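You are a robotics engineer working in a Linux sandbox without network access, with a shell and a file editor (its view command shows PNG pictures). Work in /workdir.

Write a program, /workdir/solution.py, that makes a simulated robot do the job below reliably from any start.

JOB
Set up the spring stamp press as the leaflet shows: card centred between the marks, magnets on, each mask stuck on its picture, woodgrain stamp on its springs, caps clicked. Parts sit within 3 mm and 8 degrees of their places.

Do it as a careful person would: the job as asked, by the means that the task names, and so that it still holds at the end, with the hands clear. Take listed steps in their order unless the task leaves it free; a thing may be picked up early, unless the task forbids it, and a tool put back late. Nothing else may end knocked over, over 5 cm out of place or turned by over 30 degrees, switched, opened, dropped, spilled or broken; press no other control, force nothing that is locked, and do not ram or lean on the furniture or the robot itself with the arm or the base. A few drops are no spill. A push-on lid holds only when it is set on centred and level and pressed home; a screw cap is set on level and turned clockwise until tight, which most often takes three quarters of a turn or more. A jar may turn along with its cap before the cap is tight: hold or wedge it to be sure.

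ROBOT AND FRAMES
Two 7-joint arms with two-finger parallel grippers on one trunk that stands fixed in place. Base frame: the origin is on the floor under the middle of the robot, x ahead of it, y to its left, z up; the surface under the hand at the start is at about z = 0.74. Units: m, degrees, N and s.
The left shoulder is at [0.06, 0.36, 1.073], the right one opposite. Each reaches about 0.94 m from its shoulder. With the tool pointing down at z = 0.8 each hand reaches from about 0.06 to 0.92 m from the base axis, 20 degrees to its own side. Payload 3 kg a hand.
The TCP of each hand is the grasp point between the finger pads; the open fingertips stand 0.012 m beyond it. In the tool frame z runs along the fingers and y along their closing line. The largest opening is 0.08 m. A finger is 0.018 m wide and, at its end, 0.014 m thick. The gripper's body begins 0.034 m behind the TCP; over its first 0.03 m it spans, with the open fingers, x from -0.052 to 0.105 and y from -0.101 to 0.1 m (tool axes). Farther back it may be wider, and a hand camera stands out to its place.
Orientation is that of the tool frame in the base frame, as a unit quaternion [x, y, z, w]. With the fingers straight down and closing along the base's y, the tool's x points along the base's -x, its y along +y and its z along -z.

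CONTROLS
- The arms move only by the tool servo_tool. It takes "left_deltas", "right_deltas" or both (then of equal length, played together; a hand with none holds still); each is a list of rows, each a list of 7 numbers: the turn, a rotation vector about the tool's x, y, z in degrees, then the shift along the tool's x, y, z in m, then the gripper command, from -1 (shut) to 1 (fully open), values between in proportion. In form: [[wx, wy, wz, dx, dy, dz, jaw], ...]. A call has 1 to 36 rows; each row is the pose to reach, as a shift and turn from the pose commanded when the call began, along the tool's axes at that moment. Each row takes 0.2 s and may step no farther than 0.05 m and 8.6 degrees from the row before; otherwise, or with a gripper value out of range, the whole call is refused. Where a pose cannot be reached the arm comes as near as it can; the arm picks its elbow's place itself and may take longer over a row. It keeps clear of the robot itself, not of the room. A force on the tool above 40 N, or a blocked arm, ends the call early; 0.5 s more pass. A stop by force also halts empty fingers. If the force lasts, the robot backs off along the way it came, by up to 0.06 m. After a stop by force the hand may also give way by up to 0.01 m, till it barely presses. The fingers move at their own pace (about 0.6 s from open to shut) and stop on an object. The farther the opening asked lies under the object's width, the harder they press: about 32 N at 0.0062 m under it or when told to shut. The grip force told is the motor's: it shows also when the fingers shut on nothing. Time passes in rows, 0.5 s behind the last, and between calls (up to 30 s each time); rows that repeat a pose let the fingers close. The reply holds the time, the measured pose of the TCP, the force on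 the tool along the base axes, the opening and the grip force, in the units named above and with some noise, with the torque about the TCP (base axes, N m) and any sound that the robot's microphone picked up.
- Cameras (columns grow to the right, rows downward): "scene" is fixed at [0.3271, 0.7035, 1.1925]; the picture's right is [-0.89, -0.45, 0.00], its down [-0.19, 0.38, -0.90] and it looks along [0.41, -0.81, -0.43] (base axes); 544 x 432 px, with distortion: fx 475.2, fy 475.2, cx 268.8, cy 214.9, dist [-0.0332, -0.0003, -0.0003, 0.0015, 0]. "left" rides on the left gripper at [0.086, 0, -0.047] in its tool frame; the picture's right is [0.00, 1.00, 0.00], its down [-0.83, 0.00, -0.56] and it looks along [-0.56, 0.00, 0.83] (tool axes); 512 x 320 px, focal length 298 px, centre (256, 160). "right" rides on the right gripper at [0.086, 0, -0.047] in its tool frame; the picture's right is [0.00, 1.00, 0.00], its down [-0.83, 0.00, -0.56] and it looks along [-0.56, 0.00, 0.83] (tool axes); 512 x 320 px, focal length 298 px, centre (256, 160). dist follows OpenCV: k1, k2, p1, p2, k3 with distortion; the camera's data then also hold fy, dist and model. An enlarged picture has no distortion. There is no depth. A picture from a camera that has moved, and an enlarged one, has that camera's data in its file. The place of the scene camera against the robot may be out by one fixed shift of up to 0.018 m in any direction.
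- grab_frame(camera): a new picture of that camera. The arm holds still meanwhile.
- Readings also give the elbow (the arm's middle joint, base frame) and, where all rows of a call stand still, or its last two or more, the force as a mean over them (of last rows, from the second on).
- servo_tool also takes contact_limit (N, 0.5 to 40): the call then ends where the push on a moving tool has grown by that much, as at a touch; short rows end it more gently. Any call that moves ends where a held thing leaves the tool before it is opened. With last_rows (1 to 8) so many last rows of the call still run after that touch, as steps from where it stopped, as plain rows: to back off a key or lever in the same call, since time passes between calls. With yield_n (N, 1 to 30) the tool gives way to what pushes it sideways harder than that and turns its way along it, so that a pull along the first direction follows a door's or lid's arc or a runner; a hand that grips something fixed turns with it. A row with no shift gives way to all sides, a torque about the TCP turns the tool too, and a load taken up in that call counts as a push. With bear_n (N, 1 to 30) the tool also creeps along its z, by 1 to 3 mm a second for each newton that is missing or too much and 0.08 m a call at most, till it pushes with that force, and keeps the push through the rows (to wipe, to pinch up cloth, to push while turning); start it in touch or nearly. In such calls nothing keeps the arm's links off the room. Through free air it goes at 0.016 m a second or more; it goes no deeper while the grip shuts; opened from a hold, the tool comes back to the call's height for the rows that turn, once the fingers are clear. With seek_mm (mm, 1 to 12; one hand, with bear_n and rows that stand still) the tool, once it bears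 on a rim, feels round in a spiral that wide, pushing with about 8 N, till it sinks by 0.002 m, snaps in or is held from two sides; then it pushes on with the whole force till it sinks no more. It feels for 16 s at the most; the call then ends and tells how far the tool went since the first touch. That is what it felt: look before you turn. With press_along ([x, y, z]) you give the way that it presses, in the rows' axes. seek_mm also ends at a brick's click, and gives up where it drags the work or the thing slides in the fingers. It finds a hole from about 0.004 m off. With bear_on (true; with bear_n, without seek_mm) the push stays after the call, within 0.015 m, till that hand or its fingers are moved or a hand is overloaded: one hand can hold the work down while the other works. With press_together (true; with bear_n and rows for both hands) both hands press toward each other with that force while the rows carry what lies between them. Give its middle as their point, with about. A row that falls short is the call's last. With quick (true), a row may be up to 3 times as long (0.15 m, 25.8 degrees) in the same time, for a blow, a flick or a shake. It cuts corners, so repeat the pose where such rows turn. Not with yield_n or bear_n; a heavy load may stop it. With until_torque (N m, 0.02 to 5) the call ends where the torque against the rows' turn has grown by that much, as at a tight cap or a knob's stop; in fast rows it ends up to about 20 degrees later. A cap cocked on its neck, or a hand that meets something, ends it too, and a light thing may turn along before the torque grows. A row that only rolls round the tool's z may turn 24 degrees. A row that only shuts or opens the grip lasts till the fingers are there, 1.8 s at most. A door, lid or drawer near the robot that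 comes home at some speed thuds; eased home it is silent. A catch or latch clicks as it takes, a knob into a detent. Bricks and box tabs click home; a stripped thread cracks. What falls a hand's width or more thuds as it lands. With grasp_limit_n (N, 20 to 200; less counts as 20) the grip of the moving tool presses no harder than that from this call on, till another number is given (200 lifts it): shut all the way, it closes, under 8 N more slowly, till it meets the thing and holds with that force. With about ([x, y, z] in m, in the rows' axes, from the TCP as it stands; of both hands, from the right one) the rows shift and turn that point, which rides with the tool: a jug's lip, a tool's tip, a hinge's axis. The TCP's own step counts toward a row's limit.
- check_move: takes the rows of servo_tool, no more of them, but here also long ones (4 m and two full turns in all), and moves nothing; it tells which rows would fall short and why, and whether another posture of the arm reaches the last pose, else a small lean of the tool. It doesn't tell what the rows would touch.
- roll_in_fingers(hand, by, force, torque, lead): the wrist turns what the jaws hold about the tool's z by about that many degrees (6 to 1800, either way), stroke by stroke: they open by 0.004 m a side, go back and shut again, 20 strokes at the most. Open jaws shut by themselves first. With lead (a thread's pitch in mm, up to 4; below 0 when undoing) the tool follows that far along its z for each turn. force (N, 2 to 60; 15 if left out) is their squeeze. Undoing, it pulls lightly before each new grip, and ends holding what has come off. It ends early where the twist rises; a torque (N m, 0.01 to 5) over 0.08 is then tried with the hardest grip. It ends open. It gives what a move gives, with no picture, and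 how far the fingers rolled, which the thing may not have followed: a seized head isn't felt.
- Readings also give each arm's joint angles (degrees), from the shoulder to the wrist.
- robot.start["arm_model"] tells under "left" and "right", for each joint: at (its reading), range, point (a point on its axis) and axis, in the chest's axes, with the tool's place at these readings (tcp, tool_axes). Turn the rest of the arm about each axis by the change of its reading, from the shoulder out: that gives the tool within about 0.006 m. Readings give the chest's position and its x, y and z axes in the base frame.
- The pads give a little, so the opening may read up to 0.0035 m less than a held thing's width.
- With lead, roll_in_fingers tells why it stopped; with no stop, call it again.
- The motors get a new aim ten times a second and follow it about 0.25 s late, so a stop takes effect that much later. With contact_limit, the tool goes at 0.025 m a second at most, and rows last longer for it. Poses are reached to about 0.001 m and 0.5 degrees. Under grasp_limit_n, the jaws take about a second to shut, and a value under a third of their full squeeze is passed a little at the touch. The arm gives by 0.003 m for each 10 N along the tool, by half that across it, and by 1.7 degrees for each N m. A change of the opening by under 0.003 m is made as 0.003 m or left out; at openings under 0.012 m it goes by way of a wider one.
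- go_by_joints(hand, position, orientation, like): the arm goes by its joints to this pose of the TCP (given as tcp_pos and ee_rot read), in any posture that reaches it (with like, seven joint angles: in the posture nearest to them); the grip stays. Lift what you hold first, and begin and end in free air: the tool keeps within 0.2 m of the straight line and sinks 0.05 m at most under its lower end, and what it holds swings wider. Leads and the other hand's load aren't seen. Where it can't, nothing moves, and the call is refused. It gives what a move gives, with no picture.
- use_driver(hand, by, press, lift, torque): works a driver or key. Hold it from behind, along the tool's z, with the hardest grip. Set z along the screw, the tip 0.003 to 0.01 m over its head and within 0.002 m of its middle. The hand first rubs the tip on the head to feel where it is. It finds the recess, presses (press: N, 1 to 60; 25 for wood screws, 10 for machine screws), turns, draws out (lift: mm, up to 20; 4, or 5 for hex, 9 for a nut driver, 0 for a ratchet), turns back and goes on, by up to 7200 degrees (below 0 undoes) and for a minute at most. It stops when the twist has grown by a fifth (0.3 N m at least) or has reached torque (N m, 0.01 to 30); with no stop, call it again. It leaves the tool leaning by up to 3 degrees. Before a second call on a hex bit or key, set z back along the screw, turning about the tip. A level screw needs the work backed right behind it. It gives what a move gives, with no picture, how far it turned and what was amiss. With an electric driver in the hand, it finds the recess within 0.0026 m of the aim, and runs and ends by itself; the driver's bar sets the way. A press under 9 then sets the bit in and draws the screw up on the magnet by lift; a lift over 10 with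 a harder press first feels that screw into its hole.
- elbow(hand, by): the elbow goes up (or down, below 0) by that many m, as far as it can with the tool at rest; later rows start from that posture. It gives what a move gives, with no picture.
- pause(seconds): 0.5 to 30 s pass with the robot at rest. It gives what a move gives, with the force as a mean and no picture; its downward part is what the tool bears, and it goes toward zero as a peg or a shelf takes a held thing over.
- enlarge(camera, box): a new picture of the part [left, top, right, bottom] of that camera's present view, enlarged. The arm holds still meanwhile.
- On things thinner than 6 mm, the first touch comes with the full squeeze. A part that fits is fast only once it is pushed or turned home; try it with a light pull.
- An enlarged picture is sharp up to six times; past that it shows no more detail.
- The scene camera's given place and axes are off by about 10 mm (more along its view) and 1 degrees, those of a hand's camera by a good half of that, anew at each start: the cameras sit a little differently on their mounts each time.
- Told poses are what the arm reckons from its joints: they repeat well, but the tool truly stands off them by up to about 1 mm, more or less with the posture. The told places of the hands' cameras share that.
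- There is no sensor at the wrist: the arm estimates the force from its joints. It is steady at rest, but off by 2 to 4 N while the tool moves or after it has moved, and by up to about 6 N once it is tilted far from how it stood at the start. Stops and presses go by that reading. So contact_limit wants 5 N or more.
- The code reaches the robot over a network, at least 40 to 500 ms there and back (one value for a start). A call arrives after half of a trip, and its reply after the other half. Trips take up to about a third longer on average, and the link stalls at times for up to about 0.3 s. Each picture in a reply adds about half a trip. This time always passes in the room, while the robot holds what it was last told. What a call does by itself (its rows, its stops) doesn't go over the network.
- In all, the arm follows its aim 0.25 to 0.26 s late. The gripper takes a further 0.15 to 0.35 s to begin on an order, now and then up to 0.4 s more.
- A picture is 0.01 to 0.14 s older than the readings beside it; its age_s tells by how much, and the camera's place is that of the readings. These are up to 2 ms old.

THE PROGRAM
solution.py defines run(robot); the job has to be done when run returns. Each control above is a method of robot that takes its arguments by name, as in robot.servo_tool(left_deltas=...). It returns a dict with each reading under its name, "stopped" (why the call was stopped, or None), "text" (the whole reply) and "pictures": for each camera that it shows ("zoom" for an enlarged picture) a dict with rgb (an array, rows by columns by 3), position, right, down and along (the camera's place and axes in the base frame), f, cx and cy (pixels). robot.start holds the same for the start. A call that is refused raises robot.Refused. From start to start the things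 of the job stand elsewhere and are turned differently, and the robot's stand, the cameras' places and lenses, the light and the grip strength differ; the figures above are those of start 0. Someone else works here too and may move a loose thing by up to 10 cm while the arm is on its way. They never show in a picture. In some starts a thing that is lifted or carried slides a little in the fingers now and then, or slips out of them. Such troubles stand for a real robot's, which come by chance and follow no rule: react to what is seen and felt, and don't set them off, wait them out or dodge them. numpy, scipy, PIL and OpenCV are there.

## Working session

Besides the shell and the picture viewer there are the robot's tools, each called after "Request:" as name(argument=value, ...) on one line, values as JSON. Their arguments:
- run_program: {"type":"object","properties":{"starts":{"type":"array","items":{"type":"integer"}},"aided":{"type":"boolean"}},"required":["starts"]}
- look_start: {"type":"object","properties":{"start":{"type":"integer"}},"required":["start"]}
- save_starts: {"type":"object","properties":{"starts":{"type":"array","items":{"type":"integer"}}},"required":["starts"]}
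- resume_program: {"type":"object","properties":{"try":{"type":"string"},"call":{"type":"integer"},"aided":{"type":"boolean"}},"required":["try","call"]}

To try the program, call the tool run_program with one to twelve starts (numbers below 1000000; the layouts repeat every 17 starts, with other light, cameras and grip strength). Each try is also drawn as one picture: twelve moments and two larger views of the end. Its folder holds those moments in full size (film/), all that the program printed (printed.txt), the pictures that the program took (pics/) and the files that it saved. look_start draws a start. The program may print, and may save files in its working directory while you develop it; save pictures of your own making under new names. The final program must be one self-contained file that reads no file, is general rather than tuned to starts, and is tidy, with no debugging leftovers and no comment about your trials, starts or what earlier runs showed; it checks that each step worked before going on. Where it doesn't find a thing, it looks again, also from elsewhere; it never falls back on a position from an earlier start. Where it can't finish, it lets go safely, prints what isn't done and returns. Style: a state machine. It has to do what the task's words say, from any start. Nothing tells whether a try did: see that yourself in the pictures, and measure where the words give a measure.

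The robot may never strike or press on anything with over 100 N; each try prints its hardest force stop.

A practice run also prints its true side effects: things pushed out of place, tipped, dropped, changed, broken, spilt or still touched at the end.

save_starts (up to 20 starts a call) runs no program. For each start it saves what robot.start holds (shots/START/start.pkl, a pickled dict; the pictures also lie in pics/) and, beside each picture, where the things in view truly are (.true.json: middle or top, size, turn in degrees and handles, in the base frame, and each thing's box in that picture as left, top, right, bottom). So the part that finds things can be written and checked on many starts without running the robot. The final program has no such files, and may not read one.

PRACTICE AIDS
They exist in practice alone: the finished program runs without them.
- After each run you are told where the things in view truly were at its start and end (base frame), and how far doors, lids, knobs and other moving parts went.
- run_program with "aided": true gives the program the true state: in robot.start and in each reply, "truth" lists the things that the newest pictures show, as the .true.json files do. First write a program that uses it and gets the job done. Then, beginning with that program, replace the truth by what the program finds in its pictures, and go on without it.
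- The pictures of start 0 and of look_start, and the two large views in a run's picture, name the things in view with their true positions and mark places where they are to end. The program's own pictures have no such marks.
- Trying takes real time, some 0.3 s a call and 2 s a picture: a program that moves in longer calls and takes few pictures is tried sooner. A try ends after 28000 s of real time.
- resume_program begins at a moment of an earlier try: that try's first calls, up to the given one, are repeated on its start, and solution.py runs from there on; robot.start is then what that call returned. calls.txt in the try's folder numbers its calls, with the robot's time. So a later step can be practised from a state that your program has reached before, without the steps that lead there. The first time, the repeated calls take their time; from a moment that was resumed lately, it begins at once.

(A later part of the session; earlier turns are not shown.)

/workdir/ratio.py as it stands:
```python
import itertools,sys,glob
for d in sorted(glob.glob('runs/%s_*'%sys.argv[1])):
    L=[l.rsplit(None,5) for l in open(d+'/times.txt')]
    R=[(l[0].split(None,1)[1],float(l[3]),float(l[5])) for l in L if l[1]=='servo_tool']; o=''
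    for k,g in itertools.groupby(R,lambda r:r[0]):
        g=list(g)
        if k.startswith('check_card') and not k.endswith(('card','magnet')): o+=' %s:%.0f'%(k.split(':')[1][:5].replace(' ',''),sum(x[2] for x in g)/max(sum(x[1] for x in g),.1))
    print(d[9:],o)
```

```bash
cd /workdir && python3 ratio.py 044 2>&1 | cut -c1-260 | tail -40; ./S 044 | cut -c1-220 | tail -90
```

```text
start1  beech:1 birch:1 maple:1 small:19 large:26
start10  beech:1 birch:1 birch:1 maple:1 small:22 small:28 large:25
start11  beech:1 beech:1 beech:1
start13  beech:1 beech:20 beech:22
start4  beech:1 birch:1 maple:1 small:1 large:1 large:1 large:1 fars:1 near:1 near:1 stamp:1 farc:1 near:1
start6  beech:1 birch:1 maple:1 small:1 large:1 fars:1 near:1 stamp:1 farc:1 near:1
start8  beech:1 birch:1 maple:1 small:20 small:26
== runs/044_start1
 508 #303 GUARD
 508 #303 END real 2732 ['large acorn mask', 'far spring', 'near spring', 'stamp bar', 'far cap', 'near cap'] card 1.0/-0 0.9/1 2.7/1 0.4/-0 1.1/-0 1.
== runs/044_start10
 372 #222   check (-2.4 1.6 0.0 | 0.6) err(0.4 1.5 0.3 y0.9) -> pick
 545 #327 !! carry:large acorn mask ('the hand cannot bring the large acorn mask to its place')
 551 #331 !! carry:large acorn mask ('the hand cannot bring the large acorn mask to its place')
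 552 #332 GUARD
 552 #332 END real 2711 ['large acorn mask', 'far spring', 'near spring', 'stamp bar', 'far cap', 'near cap'] card 0.0/-0 0.9/-1 0.5/-0 0.8/-1 1.0/-0 
== runs/044_start11
 234 #134 !! pick:beech mask ('no grip on it is within reach and clear of its surroundings')
 246 #144 !! pick:beech mask ('no grip on it is within reach and clear of its surroundings')
 258 #154 !! pick:beech mask ('no grip on it is within reach and clear of its surroundings')
 273 #162 END real 350 ['beech mask', 'birch mask', 'maple mask', 'small acorn mask', 'large acorn mask', 'far spring', 'near spring', 'stamp bar', 'f
== runs/044_start13
 490 #235   check (0.1 -4.0 0.0 | 0.3) err(-1.1 3.3 0.2 y1.5) -> pick
 544 #262   check (0.6 -2.4 0.0 | -0.2) err(-0.7 3.5 0.2 y1.0) -> pick
 596 #288   check (0.6 -2.5 0.0 | 0.3) err(-1.2 2.5 0.2 y1.6) -> pick
 601 #289 GUARD
 601 #289 END real 2757 ['beech mask', 'birch mask', 'maple mask', 'small acorn mask', 'large acorn mask', 'far spring', 'near spring', 'stamp bar', '
== runs/044_start4
 500 #297 !! seat:large acorn mask ('the large acorn mask met something above its place')
 506 #301 !! carry:large acorn mask ('the hand cannot bring the large acorn mask to its place')
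 640 #377 !! pick:near spring ('the fingers met something on their way to the near spring')
 822 #498 END real 1741 [] card 1.4/-0 1.1/-2 0.2/-0 0.2/-1 0.6/1 1.7/-0 mag 1.0 1.3
== runs/044_start6
 728 #409 END real 1588 [] card 1.4/-0 0.7/-0 1.1/1 0.6/-1 1.3/-2 0.8/-0 mag 0.9 1.4
== runs/044_start8
 563 #350 GUARD
 563 #350 END real 2751 ['large acorn mask', 'far spring', 'near spring', 'stamp bar', 'far cap', 'near cap'] card 1.4/-1 1.1/0 1.3/1 0.7/1 1.3/0 0.4/
```

```bash
cd /workdir && cat src/70_steps.py
```

```text
# ---------------------------------------------------------------- the steps of the leaflet

class Grip:
    """A way to hold a thing: the tool's pose in the thing's frame, and the jaws' openings.

    `tips` is the height (mm) of the fingertips over the thing's origin, and `skews` are the
    turns of the thing that the closing jaws put right by themselves.
    """

    def __init__(self, tips, yaw, tilt, width=0, slack=0, skews=(0,)):
        axes, lean = hand_axes(yaw, tilt), np.radians(abs(tilt))
        pads = tips + 6.5 * np.cos(lean) + 9 * np.sin(lean)
        self.pose = Pose(mm(0, 0, pads) - axes @ mm(0, 0, 6), axes)
        self.width, self.wide, self.loose = mm(width, width + slack, width + 7)
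        self.cost, self.skews = (tilt / 25) ** 2, skews


class Step:
    """One part of the leaflet: a thing, its place on the press and how it gets there."""

    side = "right"
    squeeze = 20
    clearance = 22 * MM     # from the thing's place up to where it is first held over it
    TILTS = range(-35, 26, 5)

    def __init__(self, name, thing, place, grips=()):
        self.name, self.thing, self.place, self.grips = name, thing, level(place), grips
        self.found = self.view = self.grip = None
        self.source = None  # where it was taken from

    def target(self, bench):
        return bench.press * self.place

    def goal(self, bench):
        """Where the thing is set down next."""
        return self.target(bench)

    def reach_for(self, arm, pose, held, points, opening, skews=(0,)):
        """The best tool pose for having the thing in a pose, and what speaks against it."""
        return arm.best([(pose * way * level((0, 0, 0), skew) * held, abs(skew) / 10)
                         for way in self.thing.symmetries for skew in skews], points, opening)

    def grip_between(self, arm, start, end):
        """The grip that best suits both poses of the thing, with the tool's pose at the first."""
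        points, plans = arm.bench.obstacles(without=self.found.p), []
        for grip in self.grips:
            _, there = self.reach_for(arm, end, grip.pose, points, grip.loose)
            if there < RULED_OUT:
                tool, here = self.reach_for(arm, start, grip.pose, points, grip.wide, grip.skews)
                plans.append(((grip, tool), -grip.cost - here - there))
        return next(iter(ranked(plans, -RULED_OUT)), None)

    def plan(self, arm):
        return self.grip_between(arm, self.found, self.target(arm.bench))

    def look_again(self, arm):
        """Makes sure from close by that the thing is still there, and refines its pose."""
        view = arm.zoom(self.found(self.thing.middle), self.thing.span)
        sight = (self.found.p - self.view.pose.p) / norm(self.found.p - self.view.pose.p)
        poses = [self.thing.refine([self.view, view], self.found.shifted(sight * depth * MM))
                 for depth in (0, -5, 5, -10, 10)]
        pose, _ = max(poses, key=score)
        if support(view, self.thing.model, pose, self.thing.blur) < self.thing.sure - 0.2:
            raise Trouble(f"the {self.name} is no longer where it was")
        return pose

    def pick(self, arm):
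        plan = self.plan(arm)
        if plan is None:
            raise Trouble("no grip on it is within reach and clear of its surroundings")
        self.grip, tool = plan
        arm.jaw = self.grip.wide
        arm.travel(tool.shifted(UP * 45 * MM))
        found = self.look_again(arm)
        tool, self.found = found * self.found.inverse() * tool, found
        arm.go(tool.shifted(UP * 28 * MM), exact=True)
        if not arm.ease(tool):
            arm.note_bump()
            raise Trouble(f"the fingers met something on their way to the {self.name}")
        arm.take(self.thing, tool * self.grip.pose.inverse(), self.grip, self.squeeze)
        if not arm.bench.on_press(found.p):
            self.source = found
        arm.rise(30 * MM)

    def in_hand(self, arm, view):
        """The thing's pose in the tool frame, as a view shows it between the fingers."""
        thing, held = arm.load

        def model(view, tool):
            return [(held(outline), *rest)
                    for outline, *rest in thing.held_model(view, tool * held)]

        tool, _ = fit([view], model, arm.pose, "z", (8, 4), damping=0.2)
        tool, share = fit([view], model, tool, "xyzYZ", (3, 2, 1.5), 0.7,
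                          np.array([3, 3, 0.3, 2, 0.7]))
        return arm.pose.inverse() * tool * held if share > 0.5 else held

    def carry(self, arm):
        """Brings the thing over its place; gives the tool's pose for seating it."""
        bench = arm.bench
        tool, _ = self.reach_for(arm, self.goal(bench), arm.load[1].inverse(), bench.obstacles(),
                                 self.grip.loose)
        if tool is None:
            raise Trouble(f"the hand cannot bring the {self.name} to its place")
        way = self.goal(bench).inverse() * tool * arm.load[1]
        arm.travel(tool.shifted(UP * self.clearance))
        view = arm.snap()
        if not arm.has_load():
            raise Trouble(f"the {self.name} has shifted in the fingers or left them")
        if bench.on_press(self.goal(bench).p):
            bench.confirm_press(view)
        arm.load = self.thing, self.in_hand(arm, view)
        return self.goal(bench) * way * arm.load[1].inverse()

    def lower(self, arm, tool):
        """Lowers the thing until it bears on its place."""
        arm.go(tool.shifted(UP * self.clearance), exact=True)
        if arm.feel(tool.shifted(-UP * 4 * MM)) > 13 * MM:
            raise Trouble(f"the {self.name} met something above its place")

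    def seat(self, arm, tool):
        self.lower(arm, tool)
        arm.let_go(self.grip.loose)

    def put_back(self, arm):
        """Sets the thing down where it came from."""
        bench = arm.bench
        tool, _ = self.reach_for(arm, self.source, arm.load[1].inverse(), bench.obstacles(),
                                 self.grip.loose)
        if tool is None:
            raise Trouble(f"the hand cannot bring the {self.name} back")
        arm.travel(tool.shifted(UP * 25 * MM), exact=True)
        arm.feel(tool.shifted(-UP * 4 * MM))
        arm.let_go(self.grip.loose)
        bench.expect(self.thing, self.source)

    def inspect(self, arm):
        """The thing's pose in the frame of its place, or None where it is not seen there."""
        target = self.target(arm.bench)
        arm.visit(target(self.thing.middle), 0.2 + self.thing.span / 5)
        self.view = arm.zoom(target(self.thing.middle), self.thing.span)
        self.found, share = self.thing.verify(self.view, target)
        error = target.inverse() * self.found
        return error if share > self.thing.sure - 0.15 and norm(error.p) < 10 * MM else None

    def is_right(self, error, slack=1.0):
        return norm(error.p) < slack * 2 * MM and abs(error.yaw) < slack * 5


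class MagnetStep(Step):
    def __init__(self, name, x, y):
        super().__init__(name, MAGNET, mm(x, y, 0), [Grip(7.5, 0, t, 13, 14) for t in self.TILTS])

    def target(self, bench):
        return bench.press * bench.card * self.place

    def lower(self, arm, tool):
        """Stops just short of the card: held any closer, the magnet would jerk the press."""
        arm.go(tool.shifted(UP * self.clearance), exact=True)
        if not arm.ease(tool.shifted(UP * 3.3 * MM)):
            raise Trouble(f"the {self.name} met something above its place")


class MaskStep(Step):
    side = "left"

    def __init__(self, mask):
        ways = list(itertools.product((0, 180), self.TILTS))
        super().__init__(mask.name, mask, mask.place + mm(0, 0, 0.6),
                         [Grip(3.5, yaw + 90, tilt, 12, 12) for yaw, tilt in ways]
                         + [Grip(3.5, yaw, tilt, 1.6, 14, range(-30, 31, 10)) for yaw, tilt in ways])
        self.layover = None

    def target(self, bench):
        return bench.press * bench.card * self.place

    def goal(self, bench):
        return self.layover or self.target(bench)

    def plan(self, arm):
        """Where no one grip serves both ends, the mask is first set down in a handier pose."""
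        target, self.layover = self.target(arm.bench), None
        plan = super().plan(arm)
        spots = [self.found.p, *arm.bench.vacated[self.side]]
        for skew, spot in itertools.product((0, -40, 40), spots):
            layover = level(spot, target.yaw + skew)
            if not plan and self.grip_between(arm, layover, target):
                plan = self.grip_between(arm, self.found, layover)
                self.layover = layover
        return plan

    def seat(self, arm, tool):
        """Sets the mask down and, on its picture, presses it on with about 10 N."""
        self.lower(arm, tool)
        if not self.layover:
            arm.play([arm.pose.shifted(-UP * z * MM) for z in (2, 4, 5, 5, 5, 5, 2, 0.5)])
        arm.let_go(self.grip.loose, 22 * MM)
        if not self.layover:
            self.pat(arm)

    def pat(self, arm):
        """Beds the freed mask down by ever lighter pats of the shut fingertips on top of its tab."""
        top, options = self.target(arm.bench) * Pose(mm(0, 0, 16.4)), []
        ways = [*itertools.product(range(0, 360, 30), [0]), *itertools.product((0, 180), self.TILTS)]
        for yaw, tilt in ways:
            tip = Pose(mm(9 * np.sign(tilt), 3, 0) + (0, 0, FINGERTIP))
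            tool = top * Pose(axes=hand_axes(yaw, tilt)) * tip.inverse()
            options.append((tool, abs(tilt) / 10 + abs(arm.spin(tool) - arm.spin(arm.pose)) / 90))
        tool, _ = arm.best(options, arm.bench.obstacles(), 0)
        if tool is None:
            return
        arm.jaw = 0
        arm.go(tool.shifted(UP * 10 * MM), tool.shifted(UP * 3 * MM))
        for depth, lean in zip((2.4, 2, 1.6, 1.2, 0.8, 0.4, 0), itertools.cycle((0, 1.5, -1.5))):
            leaning = top * Pose(axes=turn(y=lean)) * top.inverse() * tool
            arm.play([leaning.shifted(UP * z * MM) for z in (3, 0, *[-depth] * 5, 3)])
        arm.rise(12 * MM)


class SpringStep(Step):
    clearance = POST_TIP + 12 * MM

    def __init__(self, name, y):
        super().__init__(name, SPRING, mm(0, y, -4), [Grip(13.5, 0, t, 14, 14) for t in self.TILTS])

    def lower(self, arm, tool):
        arm.go(tool.shifted(UP * self.clearance), exact=True)
        short = arm.feel(tool, step=2.5 * MM)
        if short > POST_TIP - 8 * MM:
            raise Trouble(f"the {self.name} did not go over its post")
        if short > 2 * MM:
            arm.feel(tool, limit=10)


class BarStep(Step):
    squeeze = 200
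    clearance = 31 * MM

    def __init__(self):
        super().__init__(BAR.name, BAR, mm(0, 0, 28.3),
                         [Grip(14.5, yaw, tilt, 30, 24) for yaw in range(0, 180, 15)
                          for tilt in range(-20, 21, 5)])

    def lower(self, arm, tool):
        arm.go(tool.shifted(UP * self.clearance), exact=True)
        short = arm.feel(tool)
        if short > 2 * MM:
            arm.play([arm.pose] * 12, bear_n=7, yield_n=3,
                     press_along=[float(v) for v in -arm.pose.axes[2]])
        if arm.pose.p[2] - tool.p[2] > 18 * MM:
            raise Trouble("the stamp bar did not go over the posts")

    def is_right(self, error):
        return norm(error.p) < 3 * MM and error.tilt < 3


class CapStep(Step):
    squeeze = 200

    def __init__(self, name, y):
        super().__init__(name, CAP, mm(0, y, 37), [Grip(4.5, 0, t, 18, 14) for t in self.TILTS])
        self.clicked = False

    def lower(self, arm, tool):
        arm.go(tool.shifted(UP * self.clearance), exact=True)
        arm.heard.clear()
        short = arm.feel(tool.shifted(-UP * 10 * MM)) - 10 * MM
        if short > 8 * MM:
            raise Trouble(f"the {self.name} did not go over its post")
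        for limit in (16, 28):
            if not arm.heard:
                arm.feel(tool.shifted(-UP * 20 * MM), limit=limit)
        self.clicked = bool(arm.heard)

    def is_right(self, error):
        return self.clicked and norm(error.p) < 3 * MM


class Righting(Step):
    """One move toward standing a fallen part up, on the bare table in front of the kit.

    It is first laid there with its top toward the robot. Taken with the hand leaning as far as it
    can one way, and set down with it leaning the other way, it then drops onto its foot.
    """

    TIPS = 2.5              # mm over the ground
    LEANS = 32, -47

    def __init__(self, step):
        super().__init__(step.name, step.thing, mm(0, 0, 0))
        self.found, self.view, self.putting = step.found, step.view, None

    def plan(self, arm):
        thing, bench = self.thing, arm.bench
        points, middle = bench.obstacles(without=self.found.p), self.found(thing.middle)
        others = points[apart(points, middle) > 40 * MM]
        spot = max((bench.spot(-0.23, -y * arm.inward) for y in (0.16, 0.1, 0.22, 0.04)),
                   key=lambda spot: min(apart(others, spot).min(), 0.11))
        front, lying = level(spot, arm.azimuth(spot)), thing.is_lying(self.found)
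        ground = level((*middle[:2], thing.ground(self.found)),
                       heading(-self.found.axes[:, 2]) if lying else front.yaw)
        waist = Pose(mm(-7 if thing is MAGNET else -2, 0, 0) * lying)
        if apart(middle, spot) < 70 * MM and abs(wrap(ground.yaw - front.yaw)) < 40:
            grip, end = (Grip(self.TIPS, 0, lean, 2 * thing.radius, 16) for lean in self.LEANS)
            plans = [((grip, waist * grip.pose, 0, front * end.pose), 0)]
        else:
            plans = []
            for yaw, tilt, skew, side in itertools.product(range(0, 360, 90), range(-30, 31, 15),
                                                           (0, -15, 15), (0, -5, 5)):
                endwise = lying and yaw % 180
                grip = Grip(self.TIPS, yaw, tilt, thing.height if endwise else 2 * thing.radius, 14)
                held = (Pose(mm(0, side, 0)) if endwise else waist) * grip.pose
                cost = sum(arm.risk(way * held, points, grip.wide, (0, 25))
                           for way in (ground * level((0, 0, 0), skew), front))
                cost += grip.cost + (not endwise) + abs(skew) / 10 + abs(side) / 4
                plans.append(((grip, held, skew, front * held), -cost))
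        for grip, held, skew, self.putting in ranked(plans, -RULED_OUT):
            grip.pose = self.found.inverse() * ground * held
            return grip, ground * level((0, 0, 0), skew) * held
        return None

    def carry(self, arm):
        arm.travel(self.putting.shifted(UP * 45 * MM))
        return self.putting

    def seat(self, arm, tool):
        arm.go(tool.shifted(UP * 16 * MM))
        arm.feel(tool.shifted(-UP * 6 * MM), limit=5, step=MM)
        arm.bench.expect(self.thing, arm.pose * arm.load[1])
        arm.let_go(self.grip.wide)


class CardStep(Step):
    """The card is raised where it juts out from its rest, and laid down over its far edge.

    Until the jaws shut on it, and after they open, it lies on the heel of the lower pad.
    """

    side = "left"
    squeeze = 200
    HEEL = -4.5 * MM            # along the tool
    HEEL_HEIGHT = 22.3 * MM     # over the table, with the fingertip just clear of it
    REST_HEIGHT = 24 * MM
    ON_REST = 47, 111           # the y of the line that the card turns about, and how far off
    ON_PLATEN = 62, 142         # the heel is then; the shutting jaws squeeze the card out a little

    def __init__(self):
        super().__init__(CARD.name, CARD, mm(0, 0, 1))

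    def propping(self, frame, hinge, slope, pitch, opening):
        """The tool pose in which the heel bears a sloping card, to one side of the near post.

        The card rises at `slope` toward the robot, and the fingers point `pitch` below the level.
        """
        heel = mm(34, hinge[0], 0) - turn(x=-slope) @ mm(0, hinge[1], 0)
        axes = turn(x=90 - pitch) @ DOWN
        return frame * Pose(heel - axes @ (0, -opening / 2, self.HEEL), axes)

    def hinged(self, frame, hinge, rows, first, last):
        """Tool poses and jaw openings for going from one (slope, pitch, opening) to another."""
        stages = np.linspace(first, last, rows + 1)[1:]
        return [self.propping(frame, hinge, *stage) for stage in stages], list(stages[:, 2])

    def under(self, bench, back):
        """The tool pose with the lower finger on the table, `back` short of its place."""
        frame = level((*self.found.p[:2], bench.table + self.HEEL_HEIGHT), self.found.yaw)
        return self.propping(frame * Pose((0, -back, 0)), self.ON_REST, 0, 46, OPEN)

    def pick(self, arm):
        bench, arm.jaw = arm.bench, OPEN
        if bench.on_press(self.found.p) or self.found.p[2] < bench.table + 15 * MM:
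            raise Trouble("the card lies flat, with no room for a finger below it")
        arm.travel(self.under(bench, 30 * MM).shifted(UP * 50 * MM))
        self.found = self.look_again(arm)
        arm.go(self.under(bench, 30 * MM).shifted(UP * 5 * MM), exact=True)
        if arm.feel(self.under(bench, 20 * MM), self.under(bench, -2 * MM), limit=14) > 3 * MM:
            raise Trouble("the fingers met something on their way to the card")
        rest = level((*self.found.p[:2], bench.table + self.REST_HEIGHT), self.found.yaw), self.ON_REST
        arm.play(*self.hinged(*rest, 21, (0, 46, OPEN), (17, 45, 14 * MM)))
        arm.play([self.propping(*rest, 17, 45, 10 * MM)] * 2, [0, 0], grasp_limit_n=self.squeeze)
        arm.load, arm.width = (CARD, self.propping(Pose(), self.ON_PLATEN, 0, 0, 0).inverse()), MM
        arm.go(*self.hinged(*rest, 7, (17, 45, 9 * MM), (30, 30, 0))[0])
        arm.rise(40 * MM)
        bench.forget(self.found.p)

    def footing(self, bench):
        return self.propping(bench.press, self.ON_PLATEN, 35, 35, 0).shifted(UP * MM)

    def carry(self, arm):
        arm.travel(self.footing(arm.bench).shifted(UP * 50 * MM))
        arm.bench.confirm_press(arm.snap())
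        return self.footing(arm.bench)

    def seat(self, arm, tool):
        platen = arm.bench.press, self.ON_PLATEN
        arm.go(tool.shifted(UP * 10 * MM), tool, exact=True)
        arm.load = None
        arm.play([self.propping(*platen, 35, 35, 12 * MM)] * 3, [12 * MM] * 3)
        arm.play(*self.hinged(*platen, 22, (35, 35, 12 * MM), (9.8, 43, OPEN)))
        arm.go(arm.pose.shifted(arm.bench.press.axes @ mm(0, -20, 0)))
        arm.rise(90 * MM)

    def inspect(self, arm):
        return arm.bench.card and self.place.inverse() * arm.bench.card

    def is_right(self, error):
        return norm(error.p) < 2.5 * MM and abs(error.yaw) < 3

    def centre(self, arm):
        """Slides the card to the middle under the tips of the spread fingers.

        It goes by a detour, since the card only turns with the fingers while it slides.
        """
        press, error, opening = arm.bench.press, self.inspect(arm), 66 * MM
        options = [(press * error * level(mm(0, y, 1)) * Grip(0, yaw, tilt).pose,
                    (tilt / 5) ** 2 + (y / 15) ** 2 + abs(abs(yaw) - 90) / 30)
                   for y in (0, -15, 15, -30) for yaw in range(-180, 180, 15) for tilt in (0, 5, 10)]
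        tool, _ = arm.best(options, arm.bench.obstacles(), opening)
        if tool is None:
            raise Trouble("the hand cannot reach the card on the press")
        arm.jaw = opening
        arm.travel(tool.shifted(UP * 45 * MM))
        arm.bench.confirm_press(arm.snap())
        arm.go(tool.shifted(UP * 6 * MM), exact=True)
        arm.feel(tool.shifted(-UP * 6 * MM))
        arm.play([arm.pose.shifted(-UP * 5 * MM)] * 3)
        start = arm.pose
        goal = press * error.inverse() * press.inverse() * start
        aside = Pose(goal.p + press.axes @ mm(8, 0, 0), turn(z=-error.yaw / 2) @ start.axes)
        arm.play(arm.way(start, aside, goal, goal, step=2 * MM))
        arm.play([goal] * 2)
        arm.play([arm.pose.shifted(UP * height * MM) for height in (3, 6, 12, 25, 45)])


def leaflet():
    """The steps in the leaflet's order."""
    return [CardStep(), MagnetStep("far magnet", -42, 55), MagnetStep("near magnet", 42, -55),
            *map(MaskStep, MASKS), SpringStep("far spring", 100), SpringStep("near spring", -100),
            BarStep(), CapStep("far cap", 100), CapStep("near cap", -100)]
```

```bash
cd /workdir; cat src/60_arm.py src/55_bench.py
```

```text
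# ---------------------------------------------------------------- the arms

DOWN = turn(y=180)
OPEN = 80 * MM
RULED_OUT = 100             # the cost from which a pose is not used
FINGERTIP = 12.5 * MM
LONGEST_STRETCH = 0.711     # from shoulder to wrist, a little short of a straight arm
BODY = mm(((-22, -101, -60), (22, 101, -33)), ((-33, -101, -110), (33, 101, -60)),
          ((-55, -20, -100), (0, 20, -44)), ((-45, -45, -260), (45, 45, -110)),
          ((0, -8, -90), (92, 8, -60)))
CAMERA_CASE = mm((-8, -14, -33), (20, 14, -5))      # from the lens, along the tool's axes
SIDE_ROOM = 0.56            # from the middle of the kit; there may be a wall beyond
SPIN = (-103.0, 193.0)      # the wrist's roll, toward the robot's middle, short of its stops


def hand_axes(yaw, tilt=0.0, roll=0.0):
    """Tool axes; at yaw 0 the camera is on the robot's side, and tilt lowers the camera."""
    return turn(z=yaw) @ turn(y=-tilt) @ turn(x=roll) @ DOWN


def finger_boxes(opening):
    """The fingers as boxes in the tool frame, each given by its lowest and highest corner."""
    gap = opening / 2 / MM
    return np.array([np.sort(mm((-half, side * gap, top), (half, side * (gap + thick), end)), 0)
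                     for side in (-1, 1) for half, thick, top, end
                     in ((9, 14, -6, 12.5), (10, 19, -18, -6), (11, 27, -33, -18))])


def box_gaps(boxes, points):
    """How near the points come to each box."""
    outside = np.maximum(boxes[:, :1] - points, points - boxes[:, 1:]).clip(0)
    return np.sqrt((outside ** 2).sum(2).min(1, initial=1.0))


def lowest(pose, boxes, up=UP):
    """The height of the lowest corner of boxes that are given in that frame."""
    return pose.p @ up + (boxes * (up @ pose.axes)).min(1).sum(1).min()


class Arm:
    """One arm with its gripper and camera."""

    def __init__(self, robot, side, bench):
        self.robot, self.side, self.bench = robot, side, bench
        self.load = None    # the thing in the fingers and its pose in the tool frame
        self.width = 0.0    # how wide it is between them
        start = robot.start
        self.reading = start
        self.aim, self.jaw = self.pose, OPEN
        self.inward = -1 if side == "left" else 1
        self.shoulder = (np.array(start["chest position"])
                         + np.array(start["arm_model"][side]["point"][0]) @ start["chest axes"])
        self.home = Pose(self.shoulder + (0.36, 0, -0.04), hand_axes(0))
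        self.mount = Pose()
        self.platen = None  # the platen's height as this arm reckons it, once calibrated
        self.heard = []
        self.told_camera = self.pose.inverse() * View(start["pictures"][side], Pose()).told

    @property
    def pose(self):
        return Pose(self.read("tcp_pos"), Rotation.from_quat(self.read("ee_rot")).as_matrix())

    @property
    def camera(self):
        """The camera's pose in the tool frame."""
        return self.told_camera * self.mount

    def read(self, name):
        return self.reading[f"{self.side}_{name}"]

    # -- what it can reach

    def azimuth(self, point):
        return heading(point - self.shoulder)

    def stretch(self, pose):
        flange, along = pose((0, 0, -0.207)), pose.axes[:, 2]
        back = self.shoulder - flange
        across = back - (back @ along) * along
        return norm(back - 0.088 * across / norm(across))

    def split(self, pose):
        """A pose's lean (a rotation vector) and its yaw, counted as the wrist would take it."""
        upright = pose.axes @ DOWN.T
        axis = np.cross(UP, upright[:, 2])
        lean = axis * Pose(axes=upright).tilt / max(norm(axis), 1e-9)
        middle = self.azimuth(pose.p) + self.inward * np.mean(SPIN)
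        return lean, middle + wrap(heading((turn(*-lean) @ upright)[:, 0]) - middle)

    def spin(self, pose):
        return self.inward * (self.split(pose)[1] - self.azimuth(pose.p))

    def strain(self, pose):
        """How hard the arm finds a pose: 0 is easy, infinite is beyond it."""
        stretch, spin = self.stretch(pose), self.spin(pose)
        if stretch > LONGEST_STRETCH or not SPIN[0] <= spin <= SPIN[1]:
            return np.inf
        return 2 * ramp(stretch, 0.685, LONGEST_STRETCH) ** 2 + (spin / 180) ** 2

    def between(self, start, end, step=40 * MM, angle=8.0):
        """Poses on a straight way to `end` that turn the wrist the way round that it can go."""
        (lean0, yaw0), (lean1, yaw1) = self.split(start), self.split(end)
        turning = norm(lean1 - lean0) + abs(yaw1 - yaw0)
        count = int(np.ceil(max(norm(end.p - start.p) / step, turning / angle, 1)))
        return [Pose(start.p + (end.p - start.p) * s,
                     turn(*lean0 + (lean1 - lean0) * s) @ hand_axes(yaw0 + (yaw1 - yaw0) * s))
                for s in np.linspace(0, 1, count + 1)[1:]]

    # -- what it would hit

    def room(self, pose, points, opening):
        """The gaps between the parts of the hand in that pose and their surroundings."""
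        body = np.r_[BODY, [self.camera.p + CAMERA_CASE]]
        near = pose.local(points[apart(points, pose.p) < 0.22])
        inward = np.array([0, self.inward, 0])
        return np.r_[box_gaps(np.r_[body, finger_boxes(opening)], near),
                     lowest(pose, body) - self.bench.table - 24 * MM,
                     lowest(pose, body, inward) - self.inward * self.bench.middle[1] + SIDE_ROOM]

    def risk(self, pose, points, opening, lifts=(0, 20, 45)):
        """What speaks against coming down to a pose: 0 is nothing, infinite rules it out."""
        strain = self.strain(pose)
        if strain == np.inf:
            return strain
        gaps = np.min([self.room(pose.shifted(UP * lift * MM), points, opening)
                       for lift in lifts], 0)
        return strain + 3 * (ramp(gaps, 16 * MM, 0) ** 2).sum() + RULED_OUT * (gaps < 2 * MM).sum()

    def best(self, options, points, opening, lifts=(0, 20, 45)):
        """Of (pose, cost) pairs, the one with the least cost and risk together, and that sum."""
        chosen, least = None, RULED_OUT
        for pose, cost in sorted(options, key=lambda option: option[1] + self.strain(option[0])):
            if cost + self.strain(pose) >= least:
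                break
            cost += self.risk(pose, points, opening, lifts)
            if cost < least:
                chosen, least = pose, cost
        return chosen, least

    def headroom(self, pose, points):
        """The smallest gap around the hand and its load on their way through a pose."""
        if self.stretch(pose) > LONGEST_STRETCH + 3 * MM:
            return -1.0
        floor = self.bench.table + 26 * MM
        gaps = [*self.room(pose, points, self.read("opening")),
                lowest(pose, finger_boxes(self.read("opening"))) - floor]
        if self.load:
            bounds, held = self.load[0].bounds[None], pose * self.load[1]
            gaps += [*box_gaps(bounds, held.local(points)), lowest(held, bounds) - floor]
        return min(gaps)

    # -- moving

    def reckoned_aim(self):
        """The pose that the motors aim at; the joints stick a little to either side of it."""
        off = self.aim.inverse() * self.pose
        if norm(off.p) > 1.5 * MM or norm(turn_of(off.axes)) > 1.2:
            return self.pose
        return self.aim * Pose(off.p / 3, turn(*turn_of(off.axes) / 3))

    def play(self, poses, jaws=None, **options):
        """Goes through poses, one to a row, and tells why it stopped, or None."""
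        base = self.reckoned_aim()
        rows = list(zip(poses, jaws or [self.jaw] * len(poses)))
        while rows:
            deltas = []
            while rows and len(deltas) < 24:
                change = base.inverse() * rows[0][0]
                if deltas and norm(turn_of(change.axes)) > 160:
                    break
                last, self.jaw = rows.pop(0)
                deltas.append([*map(float, turn_of(change.axes)), *map(float, change.p),
                               float(np.clip(2 * self.jaw / OPEN - 1, -1, 1))])
            self.reading = self.robot.servo_tool(**{f"{self.side}_deltas": deltas}, **options)
            self.heard += [self.reading["heard"]] if self.reading.get("heard") else []
            if self.reading["stopped"]:
                self.aim = self.pose
                if "left the tool" in self.reading["stopped"]:
                    self.lose_load()
                return self.reading["stopped"]
            self.aim = base = last
        return None

    def way(self, *goals, step=40 * MM):
        poses = [goals[0]]
        for goal in goals[1:]:
            poses += self.between(poses[-1], goal, step)
        return poses[1:]

    def go(self, *goals, exact=False):
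        """Moves through free air by way of the goals."""
        step = (25 if self.load else 40) * MM
        stopped = self.play(self.way(self.pose, *goals, goals[-1], step=step))
        if not stopped and norm(self.pose.p - goals[-1].p) > (0.7 if exact else 3) * MM:
            stopped = self.play(self.way(self.pose, goals[-1], step=step))
        if stopped:
            raise Trouble(f"the {self.side} arm was stopped: {stopped}")
        if norm(self.pose.p - goals[-1].p) > (4 if exact else 60) * MM:
            raise Trouble(f"the {self.side} arm fell short")

    def travel(self, goal, exact=False):
        """Goes to a pose by the lowest way that keeps the hand and its load clear."""
        points, routes = self.bench.obstacles(), []
        for drawn_in, height in itertools.product((0, 0.25, 0.45), (60, 75, 90, 110, 135, 170, 220)):
            route = [pose.shifted(UP * max(0, self.bench.table + height * MM - pose.p[2]))
                     for pose in (self.pose, goal)]
            if drawn_in:
                route[1:1] = [pose.shifted((self.shoulder - pose.p) * (drawn_in, drawn_in, 0))
                              for pose in route]
            gap = min(self.headroom(pose, points) for pose in self.way(*route, step=15 * MM))
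            routes.append((route, gap))
            if gap > 14 * MM:
                break
        self.go(*ranked(routes, -np.inf)[0], goal, exact=exact)

    def feel(self, *goals, limit=7, step=1.5 * MM):
        """Creeps by way of the goals or to the first touch, and tells how far short it ended."""
        self.play(self.way(self.pose, *goals, step=step), contact_limit=limit)
        return norm(self.pose.p - goals[-1].p)

    def ease(self, goal):
        """Goes to a pose on a way that should be free, and tells whether it was."""
        return any(self.feel(goal, step=3 * MM) < 1.5 * MM for _ in range(2))

    def note_bump(self):
        reach = self.read("opening") / 2 + 7 * MM
        tips = self.pose([(0, side * reach, FINGERTIP) for side in (-1, 1)])
        self.bench.bumps = np.r_[self.bench.bumps, tips]

    def refresh(self):
        self.reading = self.robot.pause(seconds=0.5)

    def rise(self, height=45 * MM):
        self.go(self.pose.shifted(UP * height))

    def set_jaw(self, opening, **options):
        self.play([self.pose], [opening], **options)
        return self.read("opening")

    def is_loaded(self):
        """Whether the jaws are shut on their load; a thin one does not hold them apart."""
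        return self.load is not None and (self.width < 3 * MM or self.read("opening") > 0.6 * MM)

    def has_load(self):
        return self.is_loaded() and -3.5 * MM < self.read("opening") - self.width < 2 * MM

    def take(self, thing, pose, grip, squeeze):
        self.load, self.width = (thing, self.pose.inverse() * pose), grip.width
        self.set_jaw(0, grasp_limit_n=squeeze)
        self.bench.forget(pose.p)
        if not self.has_load():
            self.bench.expect(thing, pose)
            self.let_go(grip.wide)
            raise Trouble(f"the fingers did not shut on the {thing.name}")
        if isinstance(thing, Mask) and apart(pose.p, self.bench.press.p) > 0.12:
            self.bench.vacated[self.side].append(pose.p)

    def lose_load(self):
        """Takes note that the load must have fallen to the table below."""
        if self.load:
            thing, held = self.load
            self.bench.expect(thing, level((*self.pose(held.p)[:2], self.bench.table)))
        self.load = None

    def let_go(self, opening, lift=45 * MM):
        self.load = None
        self.set_jaw(opening)
        self.rise(lift)

    # -- looking

    def aimed(self, target, distance, axes):
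        """The tool pose, with these axes, in which the camera looks at a target."""
        return Pose(target - axes @ self.camera((0, 0, distance)), axes)

    def vantage(self, target, distance, yaws=(0, -30, 30, 60), tilts=(-15, -5, 5, 15, 25)):
        """A clear pose for looking down on a target as steeply as may be, or None."""
        options = [(self.aimed(target, distance,
                               hand_axes(self.azimuth(target) + self.inward * yaw, tilt)),
                    ((tilt + 20) / 25) ** 2 + rank / 4)
                   for rank, yaw in enumerate(yaws) for tilt in tilts]
        points = self.bench.obstacles()
        if self.load:
            options = [option for option in options if self.headroom(option[0], points) > 10 * MM]
        return self.best(options, points, self.read("opening"), (-15, 0))[0]

    def visit(self, target, distance, **choice):
        """Points the camera at a target from above, and tells whether the hand could get there."""
        pose = self.vantage(target, distance, **choice)
        if pose:
            self.travel(pose)
        return bool(pose)

    def look(self, target, distance, **choice):
        return self.snap() if self.visit(target, distance, **choice) else None

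    def view(self, picture):
        return View(picture, self.mount, self.pose, finger_boxes(self.read("opening")))

    def snap(self):
        return self.view(self.robot.grab_frame(camera=self.side)["pictures"][self.side])

    def zoom(self, point, width):
        """An enlarged picture whose height takes in `width` round a point."""
        view = self.view(self.robot.start["pictures"][self.side])
        view.pose = self.pose * self.camera
        share = np.clip(width * view.scale(point) / view.size[1], 1 / 6, 1)
        half = view.size * share / 2
        middle = np.clip(view.pixels(point), half, view.size - half)
        frame = [*map(float, middle - half), *map(float, middle + half)]
        return self.view(self.robot.enlarge(camera=self.side, box=frame)["pictures"]["zoom"])
# ---------------------------------------------------------------- what stands where

class Bench:
    """The places of the press, of the kit's things and of whatever else stands in the way."""

    def __init__(self):
        self.press = None
        self.middle = np.array([0.66, 0, 0])    # of the kit: where the press stood at first
        self.card = None                # in the press's frame, once it lies there
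        self.doubted = False
        self.table = TABLE_ROUGHLY
        self.clutter = np.zeros((0, 3))
        self.bumps = np.zeros((0, 3))   # where the fingertips met something unseen
        self.seen = {}                  # thing: the poses in which it was last seen lying loose
        self.vacated = {"left": [], "right": []}
        self.seated = {}                # step: its thing's pose in the press's frame

    def put_press(self, pose):
        self.press, self.table = pose, pose.p[2] - PLATEN_HEIGHT
        self.sweep(pose, box((-85, 85), (-105, 105), (0, 50)), 12 * MM)

    def press_model(self, view, pose):
        if self.card is None:
            return bare_press_model(view, pose)
        rim = self.card(CARD.model(view, pose * self.card)[0][0])
        covered = [step.thing for step in self.seated]
        pictures = [(self.card(pieces(mask.outline + mask.place, 4 * MM)), "dark", "line", 0.04)
                    for mask in MASKS if mask not in covered]
        return covered_press_model(view, pose) + [(rim, "white", "edge"), *pictures]

    def confirm_press(self, view):
        """Makes sure from close by that the press has not been moved, and refines its pose.

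        After one doubt the press is sought anew, and that finding stands even if little shows here.
        """
        pose, share = fit([view], self.press_model, self.press, "xyZ", (4, 2, 1.5), 0.7, damping=1)
        self.doubted = share < 0.45 and not self.doubted
        if self.doubted:
            raise Trouble("the press is no longer where it was")
        if share >= 0.45:
            self.put_press(pose)

    def obstacles(self, without=None):
        """Points of everything in the way; `without` is the place of a thing to leave out."""
        if self.press is None:
            return self.clutter
        loose = [pose(thing.bulk) for thing, poses in self.seen.items() for pose in poses
                 if without is None or apart(pose.p, without) > 12 * MM]
        seated = [self.press(pose(step.thing.bulk)) for step, pose in self.seated.items()]
        return np.concatenate([self.clutter, self.bumps, self.press(PRESS_BULK), *loose, *seated])

    def sweep(self, pose, corners, margin):
        """Drops from the clutter what lies within a thing that is known in its own right."""
        points = pose.local(self.clutter)
        inside = ((points > corners.min(0) - margin) & (points < corners.max(0) + margin)).all(1)
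        self.clutter = self.clutter[~inside]

    def screened(self, view, point):
        """Whether something tall, such as the leaflet, stands between a camera and a point."""
        tall = self.clutter[self.clutter[:, 2] > self.table + 70 * MM] - view.pose.p
        sight = (point - view.pose.p) / norm(point - view.pose.p)
        return (norm(np.cross(tall, sight), axis=1) < 10 * MM).any()

    def spot(self, x, y):
        """The point of the table that lies so far from the middle of the kit."""
        return np.array([self.middle[0] + x, self.middle[1] + y, self.table])

    def on_press(self, point):
        return (abs(self.press.local(point)[:2]) < mm(85, 118)).all()

    def is_seated(self, thing, point):
        """Whether something of that kind is already in its place there."""
        return any(type(step.thing) is type(thing) and apart(self.press(pose.p), point) < 14 * MM
                   for step, pose in self.seated.items())

    def note(self, view, things):
        """Takes note of the loose things that a view shows, and forgets those that have gone."""
        for thing in things:
            unseen = [pose for pose in self.seen.get(thing, []) if not thing.is_shown(view, pose)]
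            shown = [pose for pose in thing.guesses(view, self.table + 8 * MM)
                     if not self.screened(view, pose.p) and not self.is_seated(thing, pose.p)]
            kept = [old for old in unseen if all(apart(old.p, new.p) > 20 * MM for new in shown)]
            self.seen[thing] = sorted(shown + kept, key=lambda pose: not self.on_press(pose.p))
            for pose in shown:
                self.sweep(pose, thing.bulk, 15 * MM)

    def expect(self, thing, pose):
        self.seen.setdefault(thing, []).insert(0, pose)

    def forget(self, point):
        self.seen = {thing: [pose for pose in poses if apart(pose.p, point) > 15 * MM]
                     for thing, poses in self.seen.items()}
```

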